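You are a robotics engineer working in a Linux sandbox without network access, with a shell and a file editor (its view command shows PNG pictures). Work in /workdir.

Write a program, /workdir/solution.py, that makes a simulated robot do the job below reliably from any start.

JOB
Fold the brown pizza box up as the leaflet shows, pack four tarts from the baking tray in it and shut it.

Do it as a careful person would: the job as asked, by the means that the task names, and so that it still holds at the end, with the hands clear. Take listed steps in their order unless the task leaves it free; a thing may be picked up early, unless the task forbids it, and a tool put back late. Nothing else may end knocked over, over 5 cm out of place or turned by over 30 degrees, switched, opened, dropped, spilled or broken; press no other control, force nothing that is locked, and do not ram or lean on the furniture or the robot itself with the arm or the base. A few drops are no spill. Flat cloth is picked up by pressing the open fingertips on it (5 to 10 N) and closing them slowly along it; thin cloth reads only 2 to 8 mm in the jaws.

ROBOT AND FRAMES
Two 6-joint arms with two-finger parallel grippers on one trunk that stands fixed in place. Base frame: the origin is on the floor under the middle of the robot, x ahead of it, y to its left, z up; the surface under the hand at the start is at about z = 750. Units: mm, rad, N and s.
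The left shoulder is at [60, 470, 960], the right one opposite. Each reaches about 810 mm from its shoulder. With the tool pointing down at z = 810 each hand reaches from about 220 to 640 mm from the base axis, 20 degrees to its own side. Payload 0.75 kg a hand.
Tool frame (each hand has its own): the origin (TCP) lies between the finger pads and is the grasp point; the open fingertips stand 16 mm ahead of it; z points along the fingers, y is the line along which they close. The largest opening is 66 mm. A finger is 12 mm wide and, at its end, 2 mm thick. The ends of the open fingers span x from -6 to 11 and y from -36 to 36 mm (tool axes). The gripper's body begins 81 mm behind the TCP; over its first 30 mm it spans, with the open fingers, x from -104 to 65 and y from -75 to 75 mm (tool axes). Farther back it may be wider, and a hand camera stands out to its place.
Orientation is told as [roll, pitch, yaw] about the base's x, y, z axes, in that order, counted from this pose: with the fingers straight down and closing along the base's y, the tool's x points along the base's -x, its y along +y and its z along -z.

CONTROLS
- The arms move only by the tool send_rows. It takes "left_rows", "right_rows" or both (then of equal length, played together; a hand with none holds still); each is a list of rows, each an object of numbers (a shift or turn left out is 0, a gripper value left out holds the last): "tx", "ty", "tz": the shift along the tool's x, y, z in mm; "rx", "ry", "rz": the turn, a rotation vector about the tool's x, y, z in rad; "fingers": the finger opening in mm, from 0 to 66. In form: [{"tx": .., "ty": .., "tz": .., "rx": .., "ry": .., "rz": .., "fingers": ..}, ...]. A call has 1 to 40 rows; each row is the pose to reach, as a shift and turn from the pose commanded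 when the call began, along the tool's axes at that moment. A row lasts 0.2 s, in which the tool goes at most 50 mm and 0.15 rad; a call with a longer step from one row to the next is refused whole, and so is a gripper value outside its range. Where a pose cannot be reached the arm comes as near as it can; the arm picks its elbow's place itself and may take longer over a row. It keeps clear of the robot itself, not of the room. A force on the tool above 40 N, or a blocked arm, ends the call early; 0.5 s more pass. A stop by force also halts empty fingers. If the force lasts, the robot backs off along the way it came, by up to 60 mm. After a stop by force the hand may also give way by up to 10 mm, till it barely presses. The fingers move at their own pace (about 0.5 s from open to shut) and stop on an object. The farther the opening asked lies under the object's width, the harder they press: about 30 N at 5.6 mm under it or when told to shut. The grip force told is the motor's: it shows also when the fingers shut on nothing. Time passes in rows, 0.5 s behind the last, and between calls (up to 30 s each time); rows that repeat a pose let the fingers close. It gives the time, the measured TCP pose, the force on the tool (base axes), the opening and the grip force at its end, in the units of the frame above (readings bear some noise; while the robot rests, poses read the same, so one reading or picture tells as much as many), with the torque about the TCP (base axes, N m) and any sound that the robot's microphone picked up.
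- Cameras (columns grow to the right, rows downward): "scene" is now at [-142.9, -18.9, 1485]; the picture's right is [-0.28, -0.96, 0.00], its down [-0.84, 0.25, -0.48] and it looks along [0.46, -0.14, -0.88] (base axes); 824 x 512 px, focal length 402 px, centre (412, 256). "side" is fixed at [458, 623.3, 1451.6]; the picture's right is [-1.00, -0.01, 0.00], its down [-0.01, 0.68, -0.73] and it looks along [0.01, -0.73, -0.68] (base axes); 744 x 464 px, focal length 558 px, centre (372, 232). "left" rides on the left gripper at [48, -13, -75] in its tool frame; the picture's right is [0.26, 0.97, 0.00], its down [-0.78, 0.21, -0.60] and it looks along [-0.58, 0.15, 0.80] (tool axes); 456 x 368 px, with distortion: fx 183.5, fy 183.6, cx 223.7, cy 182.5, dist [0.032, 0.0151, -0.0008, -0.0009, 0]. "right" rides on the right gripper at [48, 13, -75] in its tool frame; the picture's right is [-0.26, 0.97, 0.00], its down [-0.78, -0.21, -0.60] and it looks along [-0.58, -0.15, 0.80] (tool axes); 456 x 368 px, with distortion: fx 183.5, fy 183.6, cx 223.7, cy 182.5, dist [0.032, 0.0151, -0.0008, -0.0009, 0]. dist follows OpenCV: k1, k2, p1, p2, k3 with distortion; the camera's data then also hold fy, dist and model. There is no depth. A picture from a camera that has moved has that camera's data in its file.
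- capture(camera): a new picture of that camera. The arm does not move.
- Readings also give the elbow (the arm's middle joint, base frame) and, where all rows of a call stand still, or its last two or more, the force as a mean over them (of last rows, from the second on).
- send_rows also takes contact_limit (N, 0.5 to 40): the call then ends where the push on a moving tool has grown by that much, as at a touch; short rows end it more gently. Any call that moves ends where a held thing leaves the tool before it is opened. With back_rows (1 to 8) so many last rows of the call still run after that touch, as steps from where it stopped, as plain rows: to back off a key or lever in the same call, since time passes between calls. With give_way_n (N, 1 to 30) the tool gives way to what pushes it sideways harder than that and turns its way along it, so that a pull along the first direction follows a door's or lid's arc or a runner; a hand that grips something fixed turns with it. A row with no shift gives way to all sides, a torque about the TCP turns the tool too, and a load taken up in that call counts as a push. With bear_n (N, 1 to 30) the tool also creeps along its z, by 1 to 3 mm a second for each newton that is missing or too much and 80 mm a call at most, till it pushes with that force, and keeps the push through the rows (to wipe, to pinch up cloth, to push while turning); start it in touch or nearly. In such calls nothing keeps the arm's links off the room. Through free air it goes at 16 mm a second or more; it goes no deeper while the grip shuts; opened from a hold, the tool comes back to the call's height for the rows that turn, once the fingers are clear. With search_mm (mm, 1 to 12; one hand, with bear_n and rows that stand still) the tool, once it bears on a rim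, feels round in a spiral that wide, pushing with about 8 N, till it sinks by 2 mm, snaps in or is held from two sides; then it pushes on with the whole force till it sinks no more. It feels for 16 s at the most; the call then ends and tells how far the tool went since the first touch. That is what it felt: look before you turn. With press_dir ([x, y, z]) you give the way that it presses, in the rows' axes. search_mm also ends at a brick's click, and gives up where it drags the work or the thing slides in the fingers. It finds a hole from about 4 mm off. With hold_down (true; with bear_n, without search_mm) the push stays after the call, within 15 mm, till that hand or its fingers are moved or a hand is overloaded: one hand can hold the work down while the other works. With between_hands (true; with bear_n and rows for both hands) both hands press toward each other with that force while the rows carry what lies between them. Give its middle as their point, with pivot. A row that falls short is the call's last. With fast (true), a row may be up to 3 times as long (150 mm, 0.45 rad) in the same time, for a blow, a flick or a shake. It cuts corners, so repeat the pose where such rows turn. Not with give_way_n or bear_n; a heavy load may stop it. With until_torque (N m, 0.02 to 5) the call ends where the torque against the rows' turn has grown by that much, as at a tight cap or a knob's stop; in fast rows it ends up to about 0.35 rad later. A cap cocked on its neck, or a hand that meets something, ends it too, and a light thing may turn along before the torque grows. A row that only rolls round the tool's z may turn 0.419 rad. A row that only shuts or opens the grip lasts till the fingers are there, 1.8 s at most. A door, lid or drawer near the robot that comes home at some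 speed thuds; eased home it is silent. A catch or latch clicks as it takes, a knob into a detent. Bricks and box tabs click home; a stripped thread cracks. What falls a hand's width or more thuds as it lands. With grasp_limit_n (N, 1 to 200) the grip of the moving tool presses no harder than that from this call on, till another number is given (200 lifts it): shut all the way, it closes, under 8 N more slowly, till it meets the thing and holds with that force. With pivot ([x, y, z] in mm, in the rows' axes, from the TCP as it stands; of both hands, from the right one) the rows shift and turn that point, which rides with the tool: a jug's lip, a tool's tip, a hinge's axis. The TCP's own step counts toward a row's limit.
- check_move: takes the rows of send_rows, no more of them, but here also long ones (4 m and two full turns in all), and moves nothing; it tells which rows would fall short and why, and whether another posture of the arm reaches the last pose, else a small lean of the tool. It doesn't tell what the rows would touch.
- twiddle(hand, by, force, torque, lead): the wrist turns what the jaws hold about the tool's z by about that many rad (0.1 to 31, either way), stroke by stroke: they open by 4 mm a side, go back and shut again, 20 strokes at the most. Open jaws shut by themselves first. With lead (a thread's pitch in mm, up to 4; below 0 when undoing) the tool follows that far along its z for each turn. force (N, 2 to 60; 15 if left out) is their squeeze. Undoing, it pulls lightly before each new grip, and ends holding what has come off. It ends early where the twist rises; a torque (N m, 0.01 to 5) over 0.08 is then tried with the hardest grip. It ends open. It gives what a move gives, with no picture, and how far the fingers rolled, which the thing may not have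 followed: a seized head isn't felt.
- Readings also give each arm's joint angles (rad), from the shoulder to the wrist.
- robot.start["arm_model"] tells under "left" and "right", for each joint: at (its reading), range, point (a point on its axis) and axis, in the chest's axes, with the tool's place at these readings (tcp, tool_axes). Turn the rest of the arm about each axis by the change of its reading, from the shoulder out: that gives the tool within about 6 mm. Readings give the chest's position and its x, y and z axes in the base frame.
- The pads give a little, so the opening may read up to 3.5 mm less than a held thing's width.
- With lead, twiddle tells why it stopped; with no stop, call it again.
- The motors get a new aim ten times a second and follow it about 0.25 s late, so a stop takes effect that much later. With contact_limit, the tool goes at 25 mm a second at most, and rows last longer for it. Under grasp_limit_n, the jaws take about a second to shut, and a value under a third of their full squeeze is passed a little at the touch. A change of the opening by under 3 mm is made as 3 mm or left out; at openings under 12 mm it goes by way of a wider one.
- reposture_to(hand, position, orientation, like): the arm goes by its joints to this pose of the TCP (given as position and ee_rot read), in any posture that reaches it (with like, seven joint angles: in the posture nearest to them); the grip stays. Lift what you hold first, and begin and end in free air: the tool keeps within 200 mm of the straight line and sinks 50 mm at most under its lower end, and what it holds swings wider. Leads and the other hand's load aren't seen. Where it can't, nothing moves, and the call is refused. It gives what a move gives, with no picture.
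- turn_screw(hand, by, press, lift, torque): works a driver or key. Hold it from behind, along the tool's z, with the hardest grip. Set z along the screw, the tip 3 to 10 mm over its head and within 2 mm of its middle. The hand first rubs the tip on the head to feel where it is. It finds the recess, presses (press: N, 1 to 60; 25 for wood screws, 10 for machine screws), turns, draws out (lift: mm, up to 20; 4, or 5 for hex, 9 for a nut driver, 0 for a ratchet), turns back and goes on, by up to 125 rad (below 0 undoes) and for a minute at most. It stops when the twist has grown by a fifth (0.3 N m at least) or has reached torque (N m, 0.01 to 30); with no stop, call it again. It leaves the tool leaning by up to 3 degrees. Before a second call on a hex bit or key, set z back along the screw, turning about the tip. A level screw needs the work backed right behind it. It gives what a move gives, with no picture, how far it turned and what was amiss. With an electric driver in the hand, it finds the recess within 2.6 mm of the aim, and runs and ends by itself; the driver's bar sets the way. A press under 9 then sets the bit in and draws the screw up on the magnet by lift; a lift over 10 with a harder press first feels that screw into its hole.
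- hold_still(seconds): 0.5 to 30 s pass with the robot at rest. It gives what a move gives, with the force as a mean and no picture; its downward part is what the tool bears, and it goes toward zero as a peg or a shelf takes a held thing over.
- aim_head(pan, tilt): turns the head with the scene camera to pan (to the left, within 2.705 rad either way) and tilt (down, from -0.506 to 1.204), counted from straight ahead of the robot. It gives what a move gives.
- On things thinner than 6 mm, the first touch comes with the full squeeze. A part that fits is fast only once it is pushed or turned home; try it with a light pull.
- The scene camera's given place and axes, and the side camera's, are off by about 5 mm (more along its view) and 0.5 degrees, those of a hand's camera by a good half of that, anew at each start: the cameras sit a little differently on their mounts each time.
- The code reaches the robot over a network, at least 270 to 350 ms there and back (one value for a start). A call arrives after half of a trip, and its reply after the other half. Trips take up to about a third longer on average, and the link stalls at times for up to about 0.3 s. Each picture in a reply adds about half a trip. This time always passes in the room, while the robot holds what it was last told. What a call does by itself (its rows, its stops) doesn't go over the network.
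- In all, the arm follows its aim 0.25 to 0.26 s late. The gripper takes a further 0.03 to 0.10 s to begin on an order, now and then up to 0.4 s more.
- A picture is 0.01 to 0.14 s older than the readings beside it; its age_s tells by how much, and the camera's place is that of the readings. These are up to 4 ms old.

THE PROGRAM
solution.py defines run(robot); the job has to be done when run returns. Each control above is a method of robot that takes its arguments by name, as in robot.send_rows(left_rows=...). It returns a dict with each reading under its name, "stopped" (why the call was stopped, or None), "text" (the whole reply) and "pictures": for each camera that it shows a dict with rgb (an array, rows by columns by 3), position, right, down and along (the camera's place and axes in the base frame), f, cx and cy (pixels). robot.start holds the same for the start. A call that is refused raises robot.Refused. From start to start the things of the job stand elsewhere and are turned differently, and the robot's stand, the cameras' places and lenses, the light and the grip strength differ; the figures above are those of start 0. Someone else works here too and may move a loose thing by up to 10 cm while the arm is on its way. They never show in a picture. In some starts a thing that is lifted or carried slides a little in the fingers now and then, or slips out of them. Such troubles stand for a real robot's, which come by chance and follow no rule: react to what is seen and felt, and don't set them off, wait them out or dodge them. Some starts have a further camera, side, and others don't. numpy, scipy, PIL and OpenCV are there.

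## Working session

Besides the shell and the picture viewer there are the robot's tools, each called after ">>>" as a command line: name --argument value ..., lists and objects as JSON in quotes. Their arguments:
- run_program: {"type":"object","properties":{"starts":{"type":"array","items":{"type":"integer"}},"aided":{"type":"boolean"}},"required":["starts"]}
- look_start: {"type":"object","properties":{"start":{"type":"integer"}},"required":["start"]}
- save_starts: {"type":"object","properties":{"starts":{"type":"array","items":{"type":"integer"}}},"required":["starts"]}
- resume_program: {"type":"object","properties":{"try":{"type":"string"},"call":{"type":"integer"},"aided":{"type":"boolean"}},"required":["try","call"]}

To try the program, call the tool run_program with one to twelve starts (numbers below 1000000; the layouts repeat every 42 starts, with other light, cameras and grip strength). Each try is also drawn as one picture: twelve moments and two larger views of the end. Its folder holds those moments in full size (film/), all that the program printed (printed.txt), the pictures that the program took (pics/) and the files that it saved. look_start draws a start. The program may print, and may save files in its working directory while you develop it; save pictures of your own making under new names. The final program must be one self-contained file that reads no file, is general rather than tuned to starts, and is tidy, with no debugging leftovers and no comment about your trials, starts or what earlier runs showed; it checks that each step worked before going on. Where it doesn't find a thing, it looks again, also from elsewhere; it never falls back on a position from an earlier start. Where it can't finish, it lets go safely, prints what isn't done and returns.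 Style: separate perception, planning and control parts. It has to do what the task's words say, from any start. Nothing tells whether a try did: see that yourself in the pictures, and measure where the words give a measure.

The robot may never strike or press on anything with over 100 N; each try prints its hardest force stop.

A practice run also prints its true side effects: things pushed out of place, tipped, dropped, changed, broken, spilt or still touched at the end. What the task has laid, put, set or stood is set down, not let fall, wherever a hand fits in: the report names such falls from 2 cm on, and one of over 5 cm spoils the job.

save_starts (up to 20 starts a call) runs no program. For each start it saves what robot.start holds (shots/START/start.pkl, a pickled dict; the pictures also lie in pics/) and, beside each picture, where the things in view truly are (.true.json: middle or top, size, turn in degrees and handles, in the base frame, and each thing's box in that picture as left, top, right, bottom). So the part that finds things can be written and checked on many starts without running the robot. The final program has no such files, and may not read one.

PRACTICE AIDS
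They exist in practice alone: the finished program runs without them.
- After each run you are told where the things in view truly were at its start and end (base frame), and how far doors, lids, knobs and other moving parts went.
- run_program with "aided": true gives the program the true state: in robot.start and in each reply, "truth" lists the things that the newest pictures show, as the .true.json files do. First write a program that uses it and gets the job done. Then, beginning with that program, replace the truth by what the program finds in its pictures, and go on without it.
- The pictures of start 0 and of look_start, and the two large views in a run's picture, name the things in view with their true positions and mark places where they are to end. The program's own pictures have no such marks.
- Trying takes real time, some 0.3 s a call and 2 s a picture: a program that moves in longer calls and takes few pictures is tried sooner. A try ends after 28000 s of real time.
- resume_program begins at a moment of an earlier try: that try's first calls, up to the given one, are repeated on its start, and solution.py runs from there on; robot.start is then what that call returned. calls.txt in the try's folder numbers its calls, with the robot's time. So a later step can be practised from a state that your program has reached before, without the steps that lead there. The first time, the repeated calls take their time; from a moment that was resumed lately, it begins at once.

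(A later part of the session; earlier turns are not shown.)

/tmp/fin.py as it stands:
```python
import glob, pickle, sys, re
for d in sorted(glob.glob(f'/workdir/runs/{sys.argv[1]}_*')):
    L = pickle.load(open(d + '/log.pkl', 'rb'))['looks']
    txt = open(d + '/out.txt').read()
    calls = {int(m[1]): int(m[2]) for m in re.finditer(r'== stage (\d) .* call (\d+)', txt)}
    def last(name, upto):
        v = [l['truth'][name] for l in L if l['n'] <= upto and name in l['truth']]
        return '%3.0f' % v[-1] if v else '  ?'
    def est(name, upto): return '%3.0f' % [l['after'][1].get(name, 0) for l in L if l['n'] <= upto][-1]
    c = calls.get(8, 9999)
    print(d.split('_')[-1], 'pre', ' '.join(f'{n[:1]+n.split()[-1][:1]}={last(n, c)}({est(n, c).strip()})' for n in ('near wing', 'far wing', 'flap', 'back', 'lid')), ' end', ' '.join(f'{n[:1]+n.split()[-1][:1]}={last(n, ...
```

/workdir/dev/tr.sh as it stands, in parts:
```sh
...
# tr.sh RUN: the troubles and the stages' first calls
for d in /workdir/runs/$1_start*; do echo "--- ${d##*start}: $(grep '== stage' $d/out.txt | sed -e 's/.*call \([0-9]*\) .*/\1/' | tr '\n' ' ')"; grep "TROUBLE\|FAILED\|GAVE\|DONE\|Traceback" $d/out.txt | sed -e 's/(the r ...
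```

```bash
cd /workdir && for d in runs/092_start*; do echo "== $d $(grep -c ' nip ' $d/out.txt) strokes"; grep -E "TROUBLE|FAILED|DONE|Traceback" $d/out.txt | sed 's/(the readings.*commanded//' | cut -c1-190; done; python3 /tmp/fin.py 092 | cut -c1-8,65-200; for d in runs/092_start*; do echo "$(basename $d | cut -c10-) $(grep -E ' (lowered|harder|home) ' $d/out.txt | awk '{printf "%s %s%s%s F%s | ", substr($2,1,2),$8,","$9,","$10,$14}') $(grep TRUE $d/out.txt | cut -c14- | tr '\n' ' ')"; done
```

```text
== runs/092_start108 19 strokes
68 TROUBLE the right arm was stopped in row 25 (right hand): the force on the tool passed its limit at 40 N  pinch:1601 < crease:1632 < fold_sides:2036
== DONE call 688 t1614
== runs/092_start110 21 strokes
594 TROUBLE a tart is not where it was seen pick:1874 < hand_over:1919 < pack_tarts:2107
== DONE call 728 t1797
== runs/092_start112 21 strokes
409 TROUBLE the left arm was stopped in row 5 (left hand): the arm was blocked; the commanded pose is now the measured one squeeze_wall:1716 < roll:2063 < roll_front:2071
== DONE call 723 t1634
== runs/092_start113 16 strokes
70 TROUBLE the right arm was stopped in row 26 (right hand): the force on the tool passed its limit at 40 N  pinch:1601 < crease:1632 < fold_sides:2036
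== DONE call 632 t1517
== runs/092_start115 17 strokes
70 TROUBLE the right arm was stopped in row 12 (right hand): the force on the tool passed its limit at 40 N  pinch:1601 < crease:1632 < fold_sides:2036
== DONE call 613 t1537
== runs/092_start126 17 strokes
== DONE call 664 t1604
== runs/092_start127 16 strokes
== DONE call 634 t1536
== runs/092_start129 23 strokes
== DONE call 738 t1748
== runs/092_start133 24 strokes
122 TROUBLE the right arm was stopped in row 8 (right hand): the force on the tool passed its limit at 40 N   prise:1583 < crease:1629 < fold_sides:2038
== DONE call 750 t1750
== runs/092_start135 16 strokes
125 TROUBLE the right arm was stopped in row 2 (right hand): the force on the tool passed its limit at 40 N   prise:1586 < crease:1629 < fold_sides:2038
== DONE call 665 t1548
== runs/092_start139 18 strokes
555 TROUBLE a tart is not where it was seen pick:1874 < hand_over:1919 < pack_tarts:2107
== DONE call 689 t1665
== runs/092_start143 16 strokes
570 TROUBLE a tart is not where it was seen pick:1874 < pack:1931 < pack_tarts:2108
585 TROUBLE a tart is out of reach hand_over:1918 < pack_tarts:2107
600 TROUBLE a tart is out of reach hand_over:1918 < pack_tarts:2107
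615 TROUBLE a tart is out of reach hand_over:1918 < pack_tarts:2107
630 TROUBLE a tart is out of reach hand_over:1918 < pack_tarts:2107
645 TROUBLE a tart is out of reach hand_over:1918 < pack_tarts:2107
660 TROUBLE a tart is out of reach hand_over:1918 < pack_tarts:2107
675 TROUBLE a tart is out of reach hand_over:1918 < pack_tarts:2107
FAILED packing the tarts
start10838)  end nw= 88(92) fw= 88(89) ff= 85(60) bb= 88(97) ll= 95(81) shuts 1 tips 1
start11031)  end nw= 88(90) fw= 88(89) ff= 85(88) bb= 88(99) ll= 95(83) shuts 1 tips 1
start11235)  end nw= 88(87) fw= 87(88) ff= 86(53) bb= 87(98) ll= 94(80) shuts 1 tips 1
start11332)  end nw= 88(90) fw= 89(91) ff= 86(88) bb= 87(97) ll= 94(81) shuts 1 tips 1
start11533)  end nw= 88(89) fw= 88(90) ff= 85(88) bb= 87(97) ll= 67(82) shuts 1 tips 1
start12637)  end nw= 88(91) fw= 87(87) ff= 85(87) bb= 88(91) ll= 94(91) shuts 1 tips 2
start12740)  end nw= 88(87) fw= 88(88) ff= 86(87) bb= 87(93) ll= 93(90) shuts 1 tips 2
start12932)  end nw= 88(88) fw= 88(90) ff= 86(87) bb= 87(95) ll= 93(84) shuts 1 tips 1
start13333)  end nw= 88(91) fw= 88(88) ff= 84(58) bb= 88(97) ll= 95(82) shuts 1 tips 2
start13532)  end nw= 88(88) fw= 88(90) ff= 86(87) bb= 88(94) ll= 94(93) shuts 1 tips 1
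start13936)  end nw= 88(88) fw= 88(89) ff= 85(87) bb= 88(93) ll= 94(88) shuts 1 tips 1
start14337)  end nw= 87(92) fw= 88(88) ff= 55(56) bb= 42(44) ll= 38(37) shuts 0 tips 2
108 lo [-4,-1,-2] F-0] | ha [-0,-2,4] F17] | ha 107],[79.1,84.5] F | ho [-3,-1,-0] F2] | ho [-4,-1,-2] F3] |   [366 -201 -2] [88, 73, 104] [71.4 105.4] [74.3 67.5]  [366 -201 -2] [90, 78, 107] [79.1 84.5] [75.4 46.7] 
110 lo [-4,-1,-2] F1] | ha [-0,-5,4] F19] | ha 107],[76.2,86.3] F | ho [-3,-3,-1] F4] | ho [-3,-2,-3] F9] |   [358 -188 -2] [85, 76, 105] [69.4 104.6] [72.0 66.7]  [358 -187 -2] [87, 80, 107] [76.2 86.3] [73.0 48.4] 
112 lo [-1,-4,-3] F-0] | ha [2,-4,4] F22] | ha 109],[78.1,89.2] F | ho [-1,-2,-2] F-0] | ho [-2,-3,-2] F2] |   [365 -214 -1] [88, 72, 106] [70.6 108.5] [73.5 70.6]  [366 -213 -1] [90, 76, 109] [78.1 89.2] [74.7 51.4] 
113 lo [-4,-1,-1] F1] | ha [-0,-3,6] F24] | ha 110],[76.0,93.9] F | ho [-3,-3,-1] F3] | ho [-5,-3,-2] F3] |   [350 -204 -1] [86, 73, 104] [67.7 111.6] [72.3 73.8]  [351 -203 -1] [89, 76, 110] [76.0 93.9] [73.0 56.1] 
115 lo [0,-3,-0] F2] | ha [4,0,7] F20] | ha 110],[76.8,93.6] F | ho [-1,1,-0] F2] | ho [-2,1,-1] F3] |   [362 -197 -4] [86, 73, 106] [67.8 111.2] [71.2 73.4]  [363 -197 -4] [90, 75, 110] [76.8 93.6] [73.6 55.8] 
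126 lo [-2,-1,-1] F2] | ha [1,-4,3] F17] | ha 106],[77.1,79.7] F | ho [-3,-3,-2] F2] | ho [-2,-2,-2] F7] |   [367 -184 -2] [86, 74, 103] [68.5 108.4] [73.2 70.7]  [367 -184 -2] [87, 83, 106] [77.1 79.7] [73.5 41.9] 
127 lo [0,-0,0] F1] | ha [-1,-0,2] F10] | ha 105],[76.9,80.0] F | ho [-4,3,1] F1] | ho [-5,3,-0] F3] |   [364 -180 2] [86, 76, 103] [69.2 105.6] [73.4 67.8]  [362 -182 2] [87, 83, 105] [76.9 80.0] [73.7 42.2] 
129 lo [-1,-2,-1] F-1] | ha [0,-3,4] F17] | ha 108],[78.2,88.7] F | ho [-2,-1,0] F3] | ho [-3,-2,-2] F3] |   [359 -196 -1] [88, 71, 107] [68.7 112.1] [71.5 74.2]  [359 -196 -1] [90, 76, 108] [78.2 88.7] [74.7 50.8] 
133 lo [-3,-1,-1] F1] | ha [-3,-5,-2] F3] | ha 90],[79.2,63.9] F | ho [-4,-1,-1] F1] | ho [-4,-0,-2] F3] |   [353 -195 -2] [88, 74, 103] [71.3 105.1] [75.1 67.3]  [353 -200 -2] [87, 88, 90] [79.2 63.9] [82.5 26.0] 
135 lo [2,-1,-3] F0] | ha [4,-2,5] F25] | ha 109],[77.2,92.5] F | ho [-1,-0,-1] F3] | ho [-1,-0,-2] F6] |   [369 -193 -2] [87, 74, 106] [71.0 104.1] [72.4 66.1]  [369 -193 -2] [90, 75, 109] [77.2 92.5] [73.9 54.6] 
139 lo [-1,-5,-4] F4] | ha [1,-3,4] F21] | ha 107],[76.7,87.5] F | ho [-4,-1,-3] F2] | ho [-4,-1,-3] F4] |   [346 -181 -4] [86, 73, 107] [68.6 109.5] [71.1 71.6]  [347 -181 -4] [88, 79, 107] [76.7 87.5] [73.8 49.6] 
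143  
```

```bash
cd /workdir && grep -n "def handover_places" -A45 src/d_plan.py && grep -n "def hand_over" -A60 src/f_job.py
```

```text
410:def handover_places(box, edge, tray_places, tarts):
411-    """Where a tart can be put down for the other hand (base frame): free places on the tray, then on the table."""
412-    table = [np.array([x, y, TABLE + TART_HEIGHT]) for x in np.arange(edge + 35, 560, 10) for y in range(-110, 140, 10)]
413-    table = [place for place in table if all(np.linalg.norm(place - other) > 100 for other in tray_places)]
414-    table.sort(key=lambda place: np.linalg.norm(place[:2] - (380, -20)))
415-    return [place for place in tray_places + table
416-            if apply(inv(box), place)[1] > 148 and all(np.linalg.norm(place - tart) > 70 for tart in tarts)]
417-
418-
419-def straight(a, b, fingers=None, pace=18.0):
420-    change = untwist(inv(a) @ b)
421-    count = int(max(np.linalg.norm(change[:3]) / pace, np.linalg.norm(change[3:]) / 6)) + 1
422-    return [Step(blend(a, b, share), fingers) for share in np.arange(1, count + 1) / count]
598:def hand_over(bench, tart):
599-    """The left hand brings a tart to where the right one reaches it."""
600-    left, right = bench.left, bench.right
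601-
602-    def reaches(arm, middle, lean):
603-        grip = tart_grip(middle, arm.bearing(middle), lean)
604-        return arm.room([grip, grip @ shift(z=-85), shift(z=35) @ grip]) > 0.1
605-
606-    places = [place for place in handover_places(bench.box, bench.edge, bench.tray_places, bench.tarts)
607-              if right.distance(place) < RIGHT_REACH - 15]
608-    choices = ((lean, place) for lean in (25, 35, 12) if reaches(left, tart, lean)
609-               for place in places[:12] if reaches(left, place, lean))
610-    lean, place = next(choices, (None, None))
611-    if place is None:
612-        raise Failure('a tart is out of reach')
613-    pick(bench, left, tart, lean)
614-    end = tart_grip(place, left.bearing(place), lean)
615-    put(left, [shift(z=TABLE + TART_CARRIED - place[2]) @ end, end])
616-    bench.park(left)
617-    return place
618-
619-
620-def pack(bench, tart):
621-    """The right hand sets a tart in the box and checks that it is there."""
622-    arm = bench.right
623-    x, y = free_place(bench.packed)
624-    yaw = 45 if x < 0 or y > 0 else 135
625-    pick(bench, arm, tart, max(arm.distance(tart) - UPRIGHT_REACH, 0) / 3.5)
626-    way = [tart_grip(middle, yaw) for middle in ((x, 150, TART_CARRIED), (x, 135, TART_OVER_WALL),
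627-                                                 (x, min(y, 45), TART_OVER_WALL), (x, y, TART_IN_BOX))]
628-    put(arm, [arm.box @ tip for tip in way])
629-    count_packed(bench)
630-
631-
632-def count_packed(bench):
633-    """Looks into the box, which also refreshes its place."""
634-    arm = bench.right
635-    bench.hover(arm, PACKING_VIEW)
636-    view = arm.picture()
637-    tarts = [tart for tart in find_tarts(view, arm.camera()) if in_box(arm.box, tart)]
638-    bench.packed = [apply(inv(arm.box), tart) for tart in tarts]
639-    bench.tell_packed()  #D
640-
641-
642-# ==========================================================================
643-# Control: shutting
644-# ==========================================================================
645-
646-def stop_box(bench):
647-    """The left hand sets its fingertips before the front wall, so that the box cannot slide forward."""
648-    arm, shape = bench.left, bench.shape
649-    bench.hover(arm, box_stop(150, 90).tip, 10, 0.0)
650-    arm.work([box_stop(125, 60), box_stop(110, 38), box_stop(104, 32), box_stop(104, 32)])
651-    arm.true_up()
652-    arm.work([box_stop(y, 32) for y in (99, 95, 93, 93)])
653-    bench.shape = shape
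654-    bench.overview(6)
655-
656-
657-def lower_lid(bench, flipped):
658-    """The right hand levers the lid down till its flap hangs before the front wall, and keeps it there."""
```

```bash
cd /workdir && tail -40 runs/092_start143/out.txt; grep -n "def pack_tarts" -A70 src/f_job.py
```

```text
Setback: a tart is out of reach.
585 TROUBLE a tart is out of reach hand_over:1918 < pack_tarts:2107
592 scan 0.73 [353 -193 0] T[354 -189 1]
594 lookR 148/4 s0 [359 -196 1] z-0 T[354 -189 1] 
597 lookR 113/6 s0 [359 -197 0] z0 T[354 -189 1] top=82(93) inner=96(86)
598 packed [-29 -25] [31 35] [29 -25] [0.32, 0.19, 0.4, 0.29, 0.26, 0.26] T [-28 -26 13] [28 -25 13] [32 35 13] [93 250 14]
Setback: a tart is out of reach.
600 TROUBLE a tart is out of reach hand_over:1918 < pack_tarts:2107
607 scan 0.73 [353 -193 0] T[354 -189 1]
609 lookR 145/9 s0 [359 -196 0] z0 T[354 -189 1] 
612 lookR 113/7 s0 [359 -197 0] z-0 T[354 -189 1] top=82(93) inner=96(86)
613 packed [-29 -25] [31 35] [29 -25] [0.32, 0.19, 0.4, 0.29, 0.27, 0.26] T [-28 -26 13] [28 -25 13] [32 35 13] [93 250 14]
Setback: a tart is out of reach.
615 TROUBLE a tart is out of reach hand_over:1918 < pack_tarts:2107
622 scan 0.73 [345 -197 4] T[354 -189 1]
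624 lookR 148/4 s1 [359 -195 0] z0 T[354 -189 1] 
627 lookR 115/4 s0 [359 -197 0] z0 T[354 -189 1] top=82(93) inner=96(86)
628 packed [-29 -25] [31 35] [29 -25] [0.32, 0.19, 0.41, 0.29, 0.26, 0.26] T [-28 -26 13] [28 -25 13] [32 35 13] [93 250 14]
Setback: a tart is out of reach.
630 TROUBLE a tart is out of reach hand_over:1918 < pack_tarts:2107
637 scan 0.73 [345 -197 4] T[354 -189 1]
639 lookR 150/4 s1 [358 -196 0] z-0 T[354 -189 1] 
642 lookR 114/4 s0 [359 -197 0] z0 T[354 -189 1] top=82(93) inner=96(86)
643 packed [-29 -25] [31 35] [29 -25] [0.32, 0.19, 0.4, 0.29, 0.26, 0.26] T [-28 -26 13] [28 -25 13] [32 35 13] [93 250 14]
Setback: a tart is out of reach.
645 TROUBLE a tart is out of reach hand_over:1918 < pack_tarts:2107
652 scan 0.73 [345 -197 4] T[354 -189 1]
654 lookR 153/4 s1 [358 -196 0] z-0 T[354 -189 1] 
657 lookR 113/5 s0 [359 -196 0] z0 T[354 -189 1] top=81(93) inner=96(86)
658 packed [-29 -25] [29 -26] [31 34] [0.32, 0.19, 0.4, 0.29, 0.26, 0.26] T [-28 -26 13] [28 -25 13] [32 35 13] [93 250 14]
Setback: a tart is out of reach.
660 TROUBLE a tart is out of reach hand_over:1918 < pack_tarts:2107
667 scan 0.73 [345 -196 4] T[354 -189 1]
669 lookR 149/4 s1 [358 -196 1] z0 T[354 -189 1] 
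672 lookR 113/5 s0 [359 -196 0] z0 T[354 -189 1] top=81(93) inner=96(86)
673 packed [-29 -25] [31 34] [29 -26] [0.32, 0.19, 0.4, 0.29, 0.26, 0.26] T [-28 -26 13] [28 -25 13] [32 35 13] [93 250 14]
Setback: a tart is out of reach.
675 TROUBLE a tart is out of reach hand_over:1918 < pack_tarts:2107
FAILED packing the tarts
real 961 s
791:def pack_tarts(bench):
792-    right = bench.right
793-    count_packed(bench)
794-    for _ in range(8):
795-        if len(bench.packed) >= TARTS:
796-            return
797-        bench.find_loose_tarts()
798-        bench.tray_places = bench.tray_places or bench.tarts
799-        tart = min(bench.tarts, key=right.distance)
800-        if right.distance(tart) > RIGHT_REACH:
801-            tart = hand_over(bench, tart)
802-        pack(bench, tart)
803-    raise Failure('the tarts do not stay in the box')
804-
805-
806-def shut_box(bench):
807-    if bench.angle('back', 'lid') < 130:
808-        bring(bench, bench.station, 25)
809-    else:
810-        bench.expect(LID_LET_GO, 3)
811-        bench.hover(bench.left, FRONT_VIEW, 10)
812-    stop_box(bench)
813-    flipped = bench.flip_for(lambda flip: [step.tip for step in lowering(flip, bench.folds)])
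814-    lower_lid(bench, flipped)
815-    tuck_flap(bench, flipped)
816-    press_lid(bench, flipped)
817-    for arm in (bench.left, bench.right):
818-        bench.park(arm)
819-
820-
821-STAGES = [('finding the box', find_things), ('folding the sides', fold_sides), ('folding the ears', fold_ears),
822-          ('creasing the front wall', crease_front), ('rolling the front wall over', roll_front),
823-          ('raising the back wall', raise_back), ('folding the lid', fold_lid),
824-          ('packing the tarts', pack_tarts), ('shutting the box', shut_box)]
825-TRIES = 8
826-
827-
828-def carry_out(bench, stage):
829-    """Does one stage; after a trouble it lets go, looks afresh and goes on.  Returns the last trouble, if any."""
830-    trouble = None
831-    for bench.setbacks in range(TRIES):
832-        try:
833-            if trouble:
834-                bench.start_afresh()
835-            return stage(bench)
836-        except (Failure, bench.robot.Refused, ValueError) as error:
837-            trouble = error
838-            print(f'Setback: {trouble}.')
839-            bench.tell_trouble(error)  #D
840-    return trouble
841-
842-
843-def run(robot):
844-    bench = Bench(robot)
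845-    for number, (_, stage) in enumerate(STAGES):
846-        trouble = carry_out(bench, stage)
847-        if trouble:
848-            carry_out(bench, Bench.clear_hands)
849-            print(f'Stopped because {trouble}. Not done: ' + ', '.join(name for name, _ in STAGES[number:]) + '.')
850-            return
851-    print('The box is folded, packed with four tarts and shut.')
```

```bash
cd /workdir && sed -n 470,640p src/f_job.py; sed -n 375,420p src/d_plan.py
```

```text
def tip_back(bench, force):
    """Creases the back wall by tipping the box onto it.  A firm grip would work the front wall's tabs loose."""
    arm = bench.right
    bench.hover(arm, shift(z=70) @ FRONT_GRIP)
    arm.work(above(FRONT_GRIP, (48, 25, 8, 0, 0), 40.0) + [Step(FRONT_GRIP, 0.0)] * 2, grasp_limit_n=force)
    bench.expect({'back': angle, 'lid': -4} for angle in (0, 25, 35, 45))
    arm.work(tipping(np.linspace(0, 96, 19)))
    bench.tell('tipped'); bench.peek('back lid front top inner')  #D
    arm.wait(4)
    arm.work(tipping(np.linspace(96, 0, 19)) + tipping([0]) + [Step(FRONT_GRIP, 40.0)] * 2
             + above(FRONT_GRIP, (30, 70), OPEN))
    bench.overview()


def reseat_wall(bench):
    """Presses the front wall's tabs home again, as tipping the box draws them up a little."""
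    bench.overview(6)
    bench.hover(bench.left, RIDGE_VIEW, 10)
    ridge = on_ridge(bench.box, bench.edge + 10, -10)
    over_ridge(bench.left, ridge)
    press_home(bench.left, ridge, 6.0)
    bench.peek('front top inner')  #D
    bench.park(bench.left)


def hold_box(bench):
    """The left hand takes the box by its near side."""
    arm, shape = bench.left, bench.shape
    bench.hover(arm, shift(0, 40, 70) @ SIDE_GRIP @ shift(z=-40), 12)
    bench.hover(arm, SIDE_GRIP @ shift(z=-60), 0)
    arm.work(behind(SIDE_GRIP, (45, 30, 30), 36.0))
    arm.true_up()
    arm.work(behind(SIDE_GRIP, (15, 5, 0, 0)) + [Step(SIDE_GRIP, 0.0)] * 2, grasp_limit_n=200)
    bench.tell('held', arm=arm)  #D
    bench.shape = shape
    bench.overview(6)


def stand_lid(bench):
    """Takes the lid by its end and bends it up till it stands."""
    def grips(flip, way, radius=-18):
        return [tab_grip(TWISTS['flap'][0], flip, folds, radius) for folds in way]

    arm = bench.right
    flipped = bench.flip_for(lambda flip: grips(flip, between(bench.folds, LID_BENT, 12)))
    bench.hover(arm, grips(flipped, [bench.folds], 85)[0], 3)
    up = grips(flipped, between(bench.folds, LID_BENT, 16))
    down = grips(flipped, between(bench.folds | LID_BENT, LID_STANDING, 8))
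    bench.expect([{}, {'back': 40, 'lid': 20}, LID_STANDING])
    arm.work(behind(up[0], (78, 48, 18, 0, 0), OPEN) + [Step(up[0], 0.0)] * 2, grasp_limit_n=15)
    arm.work([Step(tip) for tip in up])
    bench.tell('bent'); bench.peek('back lid')  #D
    arm.wait(4)
    arm.work([Step(tip) for tip in down]
             + [Step(down[-1], OPEN)] * 2 + behind(down[-1], (28, 58, 88)))
    bench.overview(6)


def twist_tab(bench, name):
    """Takes a wing or the flap by its faces, twists it past its place, and lets go where it comes to rest."""
    def room(choice):
        out, _ = twisting(*choice, bench.folds)
        return min(arm.room([bench.box @ tip for tip in [out[0] @ shift(z=-45)] + out[::3] + out[-1:]]), 0.1)

    arm = bench.right
    how, flipped = max(((how, flip) for how in TWISTS[name] for flip in (False, True)), key=room)
    bench.hover(arm, tab_grip(how, flipped, bench.folds) @ shift(z=-45), 3)
    out, back = twisting(how, flipped, bench.folds)
    bench.expect(bench.lid_folds() | {name: angle} for angle in (bench.angle(name), 50, rest_after(how.goal)))
    arm.work(behind(out[0], (38, 30, 30), OPEN))
    arm.true_up()
    arm.work(behind(out[0], (15, 0, 0)) + [Step(out[0], 0.0)] * 2, grasp_limit_n=22)
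    arm.work([Step(tip) for tip in out + out[-1:]])
    bench.tell('twisted'); bench.peek('back lid flap fw nw top')  #D
    arm.wait(4)
    arm.work([Step(tip) for tip in back] + behind(back[-1], (0, 0), 30.0) + behind(back[-1], (12, 25))
             + behind(back[-1], (45,), OPEN))
    bench.overview(6)


# ==========================================================================
# Control: the tarts
# ==========================================================================

TART_GRIP_FORCE, UPRIGHT_REACH, RIGHT_REACH = 4.0, 565.0, 612.0


def pick(bench, arm, tart, lean):
    """Finds a tart near where it was seen and takes it up."""
    def grip():
        return tart_grip(tart, clear_yaw(bench.box, tart, arm.bearing(tart)), lean)

    for height in (85, 50, 50):
        bench.move(arm, grip() @ shift(z=-height))
        view = arm.picture()
        seen = [each for each in find_tarts(view, arm.camera()) if beside_box(bench.box, each)]
        near = min(seen, key=lambda each: np.linalg.norm(each - tart), default=None)
        if near is None or np.linalg.norm(near - tart) > 45:
            raise Failure('a tart is not where it was seen')
        last, tart = tart, fit_tart(view, arm.camera(), near)
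        bench.tell_tart(arm, near, tart)  #D
        if tart is None:
            raise Failure('a tart\'s rim is unclear')
        if height < 85 and np.linalg.norm(tart - last) < 12:
            break
    arm.follow(behind(grip(), (35, 24, 24)))
    arm.true_up()
    arm.follow(behind(grip(), (12, 3, 0, 0)))
    arm.grip([0.0] * 3, grasp_limit_n=TART_GRIP_FORCE)
    bench.tell('gripped', arm=arm)  #D
    if not 1.4 * TART_RADIUS < arm.reading('width') < 2.3 * TART_RADIUS:
        raise Failure('the fingers missed a tart')
    arm.taken_at = grip()
    arm.follow(above(grip(), (5, 15, TABLE + TART_CARRIED - tart[2])))


def put(arm, way):
    """Carries the tart through these tip frames, sets it down at the last and leaves it."""
    steps = [step for a, b in zip([arm.tip(arm.aim)] + way, way[:-1]) for step in straight(a, b)]
    arm.follow(steps + straight(way[-2], shift(z=8) @ way[-1], pace=10) + above(way[-1], (8, 8)))
    if arm.reading('width') < 1.4 * TART_RADIUS:
        raise Failure('a tart slipped from the fingers')
    arm.true_up()
    arm.follow(above(way[-1], (4, 1, 0, 0)))
    arm.taken_at, width = None, min(arm.reading('width') + 12, OPEN)
    arm.follow(behind(way[-1], (0, 0, 0), width) + behind(way[-1], (8, 20, 45, 80)))


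def hand_over(bench, tart):
    """The left hand brings a tart to where the right one reaches it."""
    left, right = bench.left, bench.right

    def reaches(arm, middle, lean):
        grip = tart_grip(middle, arm.bearing(middle), lean)
        return arm.room([grip, grip @ shift(z=-85), shift(z=35) @ grip]) > 0.1

    places = [place for place in handover_places(bench.box, bench.edge, bench.tray_places, bench.tarts)
              if right.distance(place) < RIGHT_REACH - 15]
    choices = ((lean, place) for lean in (25, 35, 12) if reaches(left, tart, lean)
               for place in places[:12] if reaches(left, place, lean))
    lean, place = next(choices, (None, None))
    if place is None:
        raise Failure('a tart is out of reach')
    pick(bench, left, tart, lean)
    end = tart_grip(place, left.bearing(place), lean)
    put(left, [shift(z=TABLE + TART_CARRIED - place[2]) @ end, end])
    bench.park(left)
    return place


def pack(bench, tart):
    """The right hand sets a tart in the box and checks that it is there."""
    arm = bench.right
    x, y = free_place(bench.packed)
    yaw = 45 if x < 0 or y > 0 else 135
    pick(bench, arm, tart, max(arm.distance(tart) - UPRIGHT_REACH, 0) / 3.5)
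    way = [tart_grip(middle, yaw) for middle in ((x, 150, TART_CARRIED), (x, 135, TART_OVER_WALL),
                                                 (x, min(y, 45), TART_OVER_WALL), (x, y, TART_IN_BOX))]
    put(arm, [arm.box @ tip for tip in way])
    count_packed(bench)


def count_packed(bench):
    """Looks into the box, which also refreshes its place."""
    arm = bench.right
    bench.hover(arm, PACKING_VIEW)
    view = arm.picture()
    tarts = [tart for tart in find_tarts(view, arm.camera()) if in_box(arm.box, tart)]
    bench.packed = [apply(inv(arm.box), tart) for tart in tarts]
    bench.tell_packed()  #D

TARTS = 4
TART_PLACES = [(-31, -25), (31, -25), (31, 36), (-31, 36)]
TART_IN_BOX = CARD + TART_HEIGHT
TART_CARRIED, TART_OVER_WALL = TART_HEIGHT + 32, TART_HEIGHT + 60


def tart_grip(middle, yaw, lean=0.0):
    """The tip frame that holds a tart by its rim, given the middle of its top."""
    return shift(*middle) @ turn(z=yaw) @ turn(y=-lean) @ DOWN @ shift(z=14)


def in_box(box, tart):
    return np.abs(apply(inv(box), tart)[:2]).max() < 80


def beside_box(box, tart):
    x, y, _ = apply(inv(box), tart)
    return y > 105 or (y > -60 and abs(x) > 105)


def clear_yaw(box, tart, yaw):
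    """The hand's yaw for a tart: close to the box, its fingers must shut along the wall."""
    x, y, _ = np.abs(apply(inv(box), tart))
    return yaw if max(x, y) > 145 else heading(box) + math.copysign(90, yaw) * (y > x)


def free_place(packed):
    """The next place in the box, given the places of the tarts that are in it."""
    def gap(place):
        return min([np.linalg.norm(tart[:2] - place) for tart in packed], default=np.inf)

    spare = [(x, y) for y in range(-35, 46, 5) for x in range(-45, 46, 5)]
    return next((place for place in TART_PLACES if gap(place) > 2 * TART_RADIUS + 2), None) or max(spare, key=gap)


def handover_places(box, edge, tray_places, tarts):
    """Where a tart can be put down for the other hand (base frame): free places on the tray, then on the table."""
    table = [np.array([x, y, TABLE + TART_HEIGHT]) for x in np.arange(edge + 35, 560, 10) for y in range(-110, 140, 10)]
    table = [place for place in table if all(np.linalg.norm(place - other) > 100 for other in tray_places)]
    table.sort(key=lambda place: np.linalg.norm(place[:2] - (380, -20)))
    return [place for place in tray_places + table
            if apply(inv(box), place)[1] > 148 and all(np.linalg.norm(place - tart) > 70 for tart in tarts)]


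def straight(a, b, fingers=None, pace=18.0):
    change = untwist(inv(a) @ b)
```

```bash
cd /workdir && grep -n "packed\|TROUBLE\|tarts\|pick\|STAGE" runs/092_start143/out.txt | tail -60 | cut -c1-220; ls runs/092_start143 | head; ls runs | tail -3
```

```text
175:== stage 7 packing the tarts call 473 t1243
177:477 packed [0.29, 0.26, 0.41, 0.39, 0.37, 0.37] T [124 291 14] [123 207 14] [40 293 14] [39 209 14]
182:493 packed [-29 -24] [0.39, 0.38, 0.36, 0.3] T [-28 -26 13] [123 207 14] [40 293 14] [124 291 14]
190:522 packed [-29 -26] [29 -24] [0.39, 0.37, 0.29, 0.26] T [-28 -26 13] [28 -25 13] [40 293 14] [124 292 14]
198:551 packed [-29 -25] [29 -25] [31 35] [0.38, 0.29, 0.26, 0.26] T [-28 -26 13] [28 -25 13] [32 35 13] [124 292 14]
204:570 TROUBLE a tart is not where it was seen pick:1874 < pack:1931 < pack_tarts:2108
208:583 packed [-29 -25] [31 35] [29 -25] [0.32, 0.19, 0.4, 0.29, 0.26, 0.26] T [-28 -26 13] [28 -25 13] [32 35 13] [93 250 14]
210:585 TROUBLE a tart is out of reach hand_over:1918 < pack_tarts:2107
214:598 packed [-29 -25] [31 35] [29 -25] [0.32, 0.19, 0.4, 0.29, 0.26, 0.26] T [-28 -26 13] [28 -25 13] [32 35 13] [93 250 14]
216:600 TROUBLE a tart is out of reach hand_over:1918 < pack_tarts:2107
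220:613 packed [-29 -25] [31 35] [29 -25] [0.32, 0.19, 0.4, 0.29, 0.27, 0.26] T [-28 -26 13] [28 -25 13] [32 35 13] [93 250 14]
222:615 TROUBLE a tart is out of reach hand_over:1918 < pack_tarts:2107
226:628 packed [-29 -25] [31 35] [29 -25] [0.32, 0.19, 0.41, 0.29, 0.26, 0.26] T [-28 -26 13] [28 -25 13] [32 35 13] [93 250 14]
228:630 TROUBLE a tart is out of reach hand_over:1918 < pack_tarts:2107
232:643 packed [-29 -25] [31 35] [29 -25] [0.32, 0.19, 0.4, 0.29, 0.26, 0.26] T [-28 -26 13] [28 -25 13] [32 35 13] [93 250 14]
234:645 TROUBLE a tart is out of reach hand_over:1918 < pack_tarts:2107
238:658 packed [-29 -25] [29 -26] [31 34] [0.32, 0.19, 0.4, 0.29, 0.26, 0.26] T [-28 -26 13] [28 -25 13] [32 35 13] [93 250 14]
240:660 TROUBLE a tart is out of reach hand_over:1918 < pack_tarts:2107
244:673 packed [-29 -25] [31 34] [29 -26] [0.32, 0.19, 0.4, 0.29, 0.26, 0.26] T [-28 -26 13] [28 -25 13] [32 35 13] [93 250 14]
246:675 TROUBLE a tart is out of reach hand_over:1918 < pack_tarts:2107
247:FAILED packing the tarts
calls.txt
film
film.png
log.pkl
out.txt
pics
printed.txt
solution.py
state_0.pkl
state_1.pkl
092_start135
092_start139
092_start143
```

```bash
cd /workdir && sed -n 642,790p src/f_job.py; sed -n 424,520p src/d_plan.py
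```

```text
# ==========================================================================
# Control: shutting
# ==========================================================================

def stop_box(bench):
    """The left hand sets its fingertips before the front wall, so that the box cannot slide forward."""
    arm, shape = bench.left, bench.shape
    bench.hover(arm, box_stop(150, 90).tip, 10, 0.0)
    arm.work([box_stop(125, 60), box_stop(110, 38), box_stop(104, 32), box_stop(104, 32)])
    arm.true_up()
    arm.work([box_stop(y, 32) for y in (99, 95, 93, 93)])
    bench.shape = shape
    bench.overview(6)


def lower_lid(bench, flipped):
    """The right hand levers the lid down till its flap hangs before the front wall, and keeps it there."""
    arm, steps = bench.right, lowering(flipped, bench.folds)
    bench.move(arm, arm.box @ shift(0, -55, 60) @ steps[0].tip)
    arm.work([Step(shift(0, -5 - 0.8 * rise, rise) @ steps[0].tip, steps[0].fingers) for rise in (40, 20, 0, 0)])
    arm.true_up()
    bench.expect(LID_LET_GO)
    arm.work(steps, contact_limit=22)
    arm.work(lid_press(flipped, 68, 3))
    bench.tell('lowered'); bench.peek('back lid flap fw nw top', 'left')  #D


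def tuck_flap(bench, flipped):
    """The left hand bends the flap in over the front wall, farther after a setback,
    and the right one presses it down behind that wall."""
    left, right = bench.left, bench.right
    left.work([box_stop(102, 32), box_stop(120, 38), box_stop(145, 60), box_stop(160, 100)])
    left.travel(left.box @ FRONT_VIEW, OPEN)
    bench.expect([HALF_SHUT, {}])
    bench.look(left, 5)
    bench.expect(LID_LET_GO)
    left.box = left.box @ shift(y=-2.0 * min(bench.setbacks, 2))
    near, push = guiding(bench.folds)
    left.work(near)
    left.true_up()
    left.work(push)
    bench.tell('guided', arm=left); bench.peek('back lid flap fw nw top', 'left')  #D
    right.work(lid_press(flipped, 76, 4) + lid_press(flipped, 80, 6) + lid_press(flipped, 82, 9) * 2)
    right.work(lid_press(flipped, 82, 13) * 2)
    bench.tell('harder'); bench.peek('back lid flap fw nw top', 'left')  #D
    left.work([fence(*place) for place in ((76, 63, 3), (76, 70, 2), (80, 74, 0), (95, 78), (120, 90))]
              + [Step(FRONT_VIEW, OPEN)] * 3)
    bench.tell('left'); bench.peek('back lid flap fw nw top', 'left')  #D


def press_lid(bench, flipped):
    """The right hand presses the lid home and leaves it; the left one sees whether it stays."""
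    arm = bench.right
    for steps in (lid_press(flipped, 86, 5), lid_press(flipped, 90, 6) + lid_press(flipped, 90, 9) * 2):
        arm.work(steps)
        bench.tell('home')  #D
        if (arm.tip() - arm.tip(arm.aim))[2, 3] > 5:
            raise Failure('the flap is caught on the front wall')
    end = on_lid(flipped, 90, 90, 18, 0).tip
    arm.work([Step(shift(0, y, z) @ end) for y, z in ((0, 3), (-3, 10), (-12, 30), (-30, 70), (-40, 120))])
    arm.wait(5)
    bench.look(bench.left, 5)
    if bench.angle('back', 'lid') < 170:
        raise Failure('the lid does not stay shut')


# ==========================================================================
# The job
# ==========================================================================

def repeat(action, measure, marks, trouble):
    """Repeats an action till the measure passes its mark; there is one mark for each time that it is taken."""
    for mark in marks[:-1]:
        if measure() > mark:
            return
        action()
    if measure() <= marks[-1]:
        raise Failure(trouble)


def find_things(bench):
    for arm in (bench.left, bench.right):
        bench.park(arm)
    bench.scan()
    bench.survey(bench.right)


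def fold_sides(bench):
    crease(bench, 'near side', lambda: first_station(bench.box, bench.edge))
    bring(bench, folding_station(bench.edge, bench.tarts), 25)
    crease(bench, 'far side', lambda: folding_station(bench.edge, bench.tarts))


def fold_ears(bench):
    def twist(name):
        grips = [bench.box @ ear_grip(name, bench.folds | {name: angle}) for angle in range(0, 151, 30)]
        reached = bench.right.room([shift(z=45) @ grips[0]] + grips) > 0.15
        bring(bench, folding_station(bench.edge, bench.tarts), 50 if reached else 15)
        twist_ear(bench, name, next(pushes))

    for ear in EARS:
        pushes = iter(EAR_PUSHES)
        repeat(lambda: twist(ear), lambda: bench.angle(ear), (78, 78, 75, 68), f'the {ear} does not stay in')


def crease_front(bench):
    for name in ('inner wall', 'front wall'):
        crease(bench, name, lambda: folding_station(bench.edge, bench.tarts))


def roll_front(bench):
    def roll():
        bring(bench, bench.station, 15)
        bench.survey(bench.left)
        turn_over(bench)
        squeeze_wall(bench)
        lock_wall(bench)
        bench.park(bench.left)
        bench.overview()

    if bench.station is None:
        bench.find_loose_tarts()
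        bench.station = shared_station(bench.edge, bench.tarts)
    repeat(roll, lambda: bench.angle('front'), [80] * 4, 'the front wall does not stay locked')


def raise_back(bench):
    def tip():
        bring(bench, bench.station, 25)
        tip_back(bench, next(forces))

    forces = iter((8, 12, 16))
    repeat(tip, lambda: bench.angle('back'), (35, 35, 30, 22), 'the back wall does not stay up')
    bench.expect([WALL_SPRUNG, WALL_LOCKED], 3)
    bench.hover(bench.right, PACKING_VIEW)
    roll_front(bench)
    reseat_wall(bench)


def fold_lid(bench):
    bring(bench, bench.station, 25)
    hold_box(bench)
    repeat(lambda: stand_lid(bench), lambda: bench.angle('back', 'lid'), [68] * 4, 'the lid does not stand')
    for name, least in LEAST_REST.items():
        repeat(lambda: twist_tab(bench, name), lambda: bench.angle(name), [least] * 5, f'the {name} does not stay in')
    bench.let_go(bench.left)
    bench.park(bench.left)
```

```bash
cd /workdir && cat /tmp/fin.py; python3 /tmp/fin.py 092; for s in 113 115 108; do echo == $s; sed -n '/== stage 8/,$p' runs/092_start$s/out.txt | cut -c1-200; done
```

```text
import glob, pickle, sys, re
for d in sorted(glob.glob(f'/workdir/runs/{sys.argv[1]}_*')):
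    L = pickle.load(open(d + '/log.pkl', 'rb'))['looks']
    txt = open(d + '/out.txt').read()
    calls = {int(m[1]): int(m[2]) for m in re.finditer(r'== stage (\d) .* call (\d+)', txt)}
    def last(name, upto):
        v = [l['truth'][name] for l in L if l['n'] <= upto and name in l['truth']]
        return '%3.0f' % v[-1] if v else '  ?'
    def est(name, upto): return '%3.0f' % [l['after'][1].get(name, 0) for l in L if l['n'] <= upto][-1]
    c = calls.get(8, 9999)
    print(d.split('_')[-1], 'pre', ' '.join(f'{n[:1]+n.split()[-1][:1]}={last(n, c)}({est(n, c).strip()})' for n in ('near wing', 'far wing', 'flap', 'back', 'lid')), ' end', ' '.join(f'{n[:1]+n.split()[-1][:1]}={last(n, 9999)}({est(n, 9999).strip()})' for n in ('near wing', 'far wing', 'flap', 'back', 'lid')), 'shuts', txt.count(' lowered '), 'tips', txt.count(' tipped '))
start108 pre nw= 87(91) fw= 88(89) ff= 55(57) bb= 40(42) ll= 40(38)  end nw= 88(92) fw= 88(89) ff= 85(60) bb= 88(97) ll= 95(81) shuts 1 tips 1
start110 pre nw= 87(90) fw= 88(89) ff= 55(57) bb= 43(48) ll= 36(31)  end nw= 88(90) fw= 88(89) ff= 85(88) bb= 88(99) ll= 95(83) shuts 1 tips 1
start112 pre nw= 87(87) fw= 87(88) ff= 54(51) bb= 43(45) ll= 36(35)  end nw= 88(87) fw= 87(88) ff= 86(53) bb= 87(98) ll= 94(80) shuts 1 tips 1
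start113 pre nw= 88(90) fw= 89(91) ff= 55(56) bb= 46(50) ll= 38(32)  end nw= 88(90) fw= 89(91) ff= 86(88) bb= 87(97) ll= 94(81) shuts 1 tips 1
start115 pre nw= 88(90) fw= 88(90) ff= 54(53) bb= 43(46) ll= 36(33)  end nw= 88(89) fw= 88(90) ff= 85(88) bb= 87(97) ll= 67(82) shuts 1 tips 1
start126 pre nw= 88(91) fw= 87(87) ff= 55(54) bb= 43(45) ll= 39(37)  end nw= 88(91) fw= 87(87) ff= 85(87) bb= 88(91) ll= 94(91) shuts 1 tips 2
start127 pre nw= 88(88) fw= 88(88) ff= 55(51) bb= 36(38) ll= 42(40)  end nw= 88(87) fw= 88(88) ff= 86(87) bb= 87(93) ll= 93(90) shuts 1 tips 2
start129 pre nw= 87(88) fw= 88(90) ff= 55(53) bb= 44(48) ll= 35(32)  end nw= 88(88) fw= 88(90) ff= 86(87) bb= 87(95) ll= 93(84) shuts 1 tips 1
start133 pre nw= 88(91) fw= 88(89) ff= 55(57) bb= 47(48) ll= 35(33)  end nw= 88(91) fw= 88(88) ff= 84(58) bb= 88(97) ll= 95(82) shuts 1 tips 2
start135 pre nw= 88(88) fw= 88(90) ff= 55(57) bb= 43(47) ll= 36(32)  end nw= 88(88) fw= 88(90) ff= 86(87) bb= 88(94) ll= 94(93) shuts 1 tips 1
start139 pre nw= 88(88) fw= 88(88) ff= 55(51) bb= 38(39) ll= 38(36)  end nw= 88(88) fw= 88(89) ff= 85(87) bb= 88(93) ll= 94(88) shuts 1 tips 1
start143 pre nw= 87(92) fw= 88(88) ff= 55(56) bb= 42(44) ll= 38(37)  end nw= 87(92) fw= 88(88) ff= 55(56) bb= 42(44) ll= 38(37) shuts 0 tips 2
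== 113
== stage 8 shutting the box call 599 t1440
601 lookL 117/2 s1 [356 -200 -1] z-0 T[351 -206 -1] top=82(93) inner=96(86)
606 lookR 139/4 s1 [352 -203 -1] z0 T[351 -206 -1] top=82(93) inner=96(86)
611 lowered tip [-24 -62 50] err [-4 -1 -1] F [-2 -2 1] w66 g0
614 lookL 132/2 s1 [354 -200 -2] z0 T[350 -205 -2] top=82(93) back=89(90) lid=69(67)
616 guided tip [-20 78 57] err [-0 -3 1] F [-2 4 1] w0 g3
  TRUE guided [350 -204 -1] [86, 73, 104] [67.7 111.6] [72.3 73.8]
620 harder tip [-20 -61 50] err [-0 -3 6] F [-5 -8 24] w66 g0
  TRUE harder [351 -203 -1] [89, 76, 110] [76.0 93.9] [73.0 56.1]
623 left tip [-20 -61 50] err [-0 -3 6] F [-5 -8 24] w66 g0
624 home tip [-23 -61 42] err [-3 -3 -1] F [-1 -3 3] w66 g0
625 home tip [-25 -61 38] err [-5 -3 -2] F [-0 -1 3] w66 g0
628 lookL 232/24 s3 [351 -194 -1] z-1 T[349 -203 -2] top=82(92) inner=96(88) back=97(87) lid=81(94) flap=88(86)
== DONE call 632 t1517
real 958 s
== 115
== stage 8 shutting the box call 580 t1458
582 lookL 90/1 s0 [360 -200 -1] z-0 T[357 -204 -2] top=81(93) inner=96(86)
587 lookR 140/11 s0 [360 -200 -1] z-0 T[357 -204 -2] top=81(93) inner=96(86)
592 lowered tip [-20 -64 51] err [0 -3 -0] F [-1 -5 2] w66 g0
595 lookL 134/2 s1 [362 -195 -1] z0 T[358 -198 -2] top=81(93) back=89(90) lid=69(67)
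597 guided tip [-21 78 58] err [-2 -3 2] F [1 3 2] w0 g25
  TRUE guided [362 -197 -4] [86, 73, 106] [67.8 111.2] [71.2 73.4]
601 harder tip [-16 -58 51] err [4 0 7] F [-3 -8 20] w66 g0
  TRUE harder [363 -197 -4] [90, 75, 110] [76.8 93.6] [73.6 55.8]
604 left tip [-16 -58 51] err [4 0 7] F [-3 -8 20] w66 g0
605 home tip [-21 -57 42] err [-1 1 -0] F [-2 -2 2] w66 g0
606 home tip [-22 -58 39] err [-2 1 -1] F [2 -1 3] w66 g0
609 lookL 234/20 s5 [359 -189 -3] z-1 T[359 -197 -4] top=81(92) inner=96(88) back=97(87) lid=82(?) flap=88(85)
== DONE call 613 t1537
real 943 s
== 108
== stage 8 shutting the box call 655 t1538
657 lookL 117/0 s1 [364 -204 -1] z-0 T[364 -204 -1] top=82(93) inner=96(86)
662 lookR 144/2 s1 [362 -205 -1] z-0 T[364 -204 -1] top=82(93) inner=96(86)
667 lowered tip [-24 -62 49] err [-4 -1 -2] F [-0 -2 -0] w66 g0
670 lookL 183/34 s1 [363 -201 -2] z0 T[364 -202 -2] top=82(93) back=92(90) lid=66(70)
672 guided tip [-19 78 59] err [0 -3 3] F [0 1 2] w0 g10
  TRUE guided [366 -201 -2] [88, 73, 104] [71.4 105.4] [74.3 67.5]
676 harder tip [-20 -60 48] err [-0 -2 4] F [-4 -7 17] w66 g1
  TRUE harder [366 -201 -2] [90, 78, 107] [79.1 84.5] [75.4 46.7]
679 left tip [-20 -60 48] err [-0 -2 4] F [-4 -7 17] w66 g1
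680 home tip [-23 -59 42] err [-3 -1 -0] F [-3 -2 2] w65 g0
681 home tip [-24 -59 38] err [-4 -1 -2] F [0 -1 3] w65 g0
684 lookL 223/22 s6 [361 -198 -2] z-2 T[364 -202 -2] top=82(91) inner=96(88) back=97(88) lid=81(95) flap=60(85)
== DONE call 688 t1614
real 969 s
```

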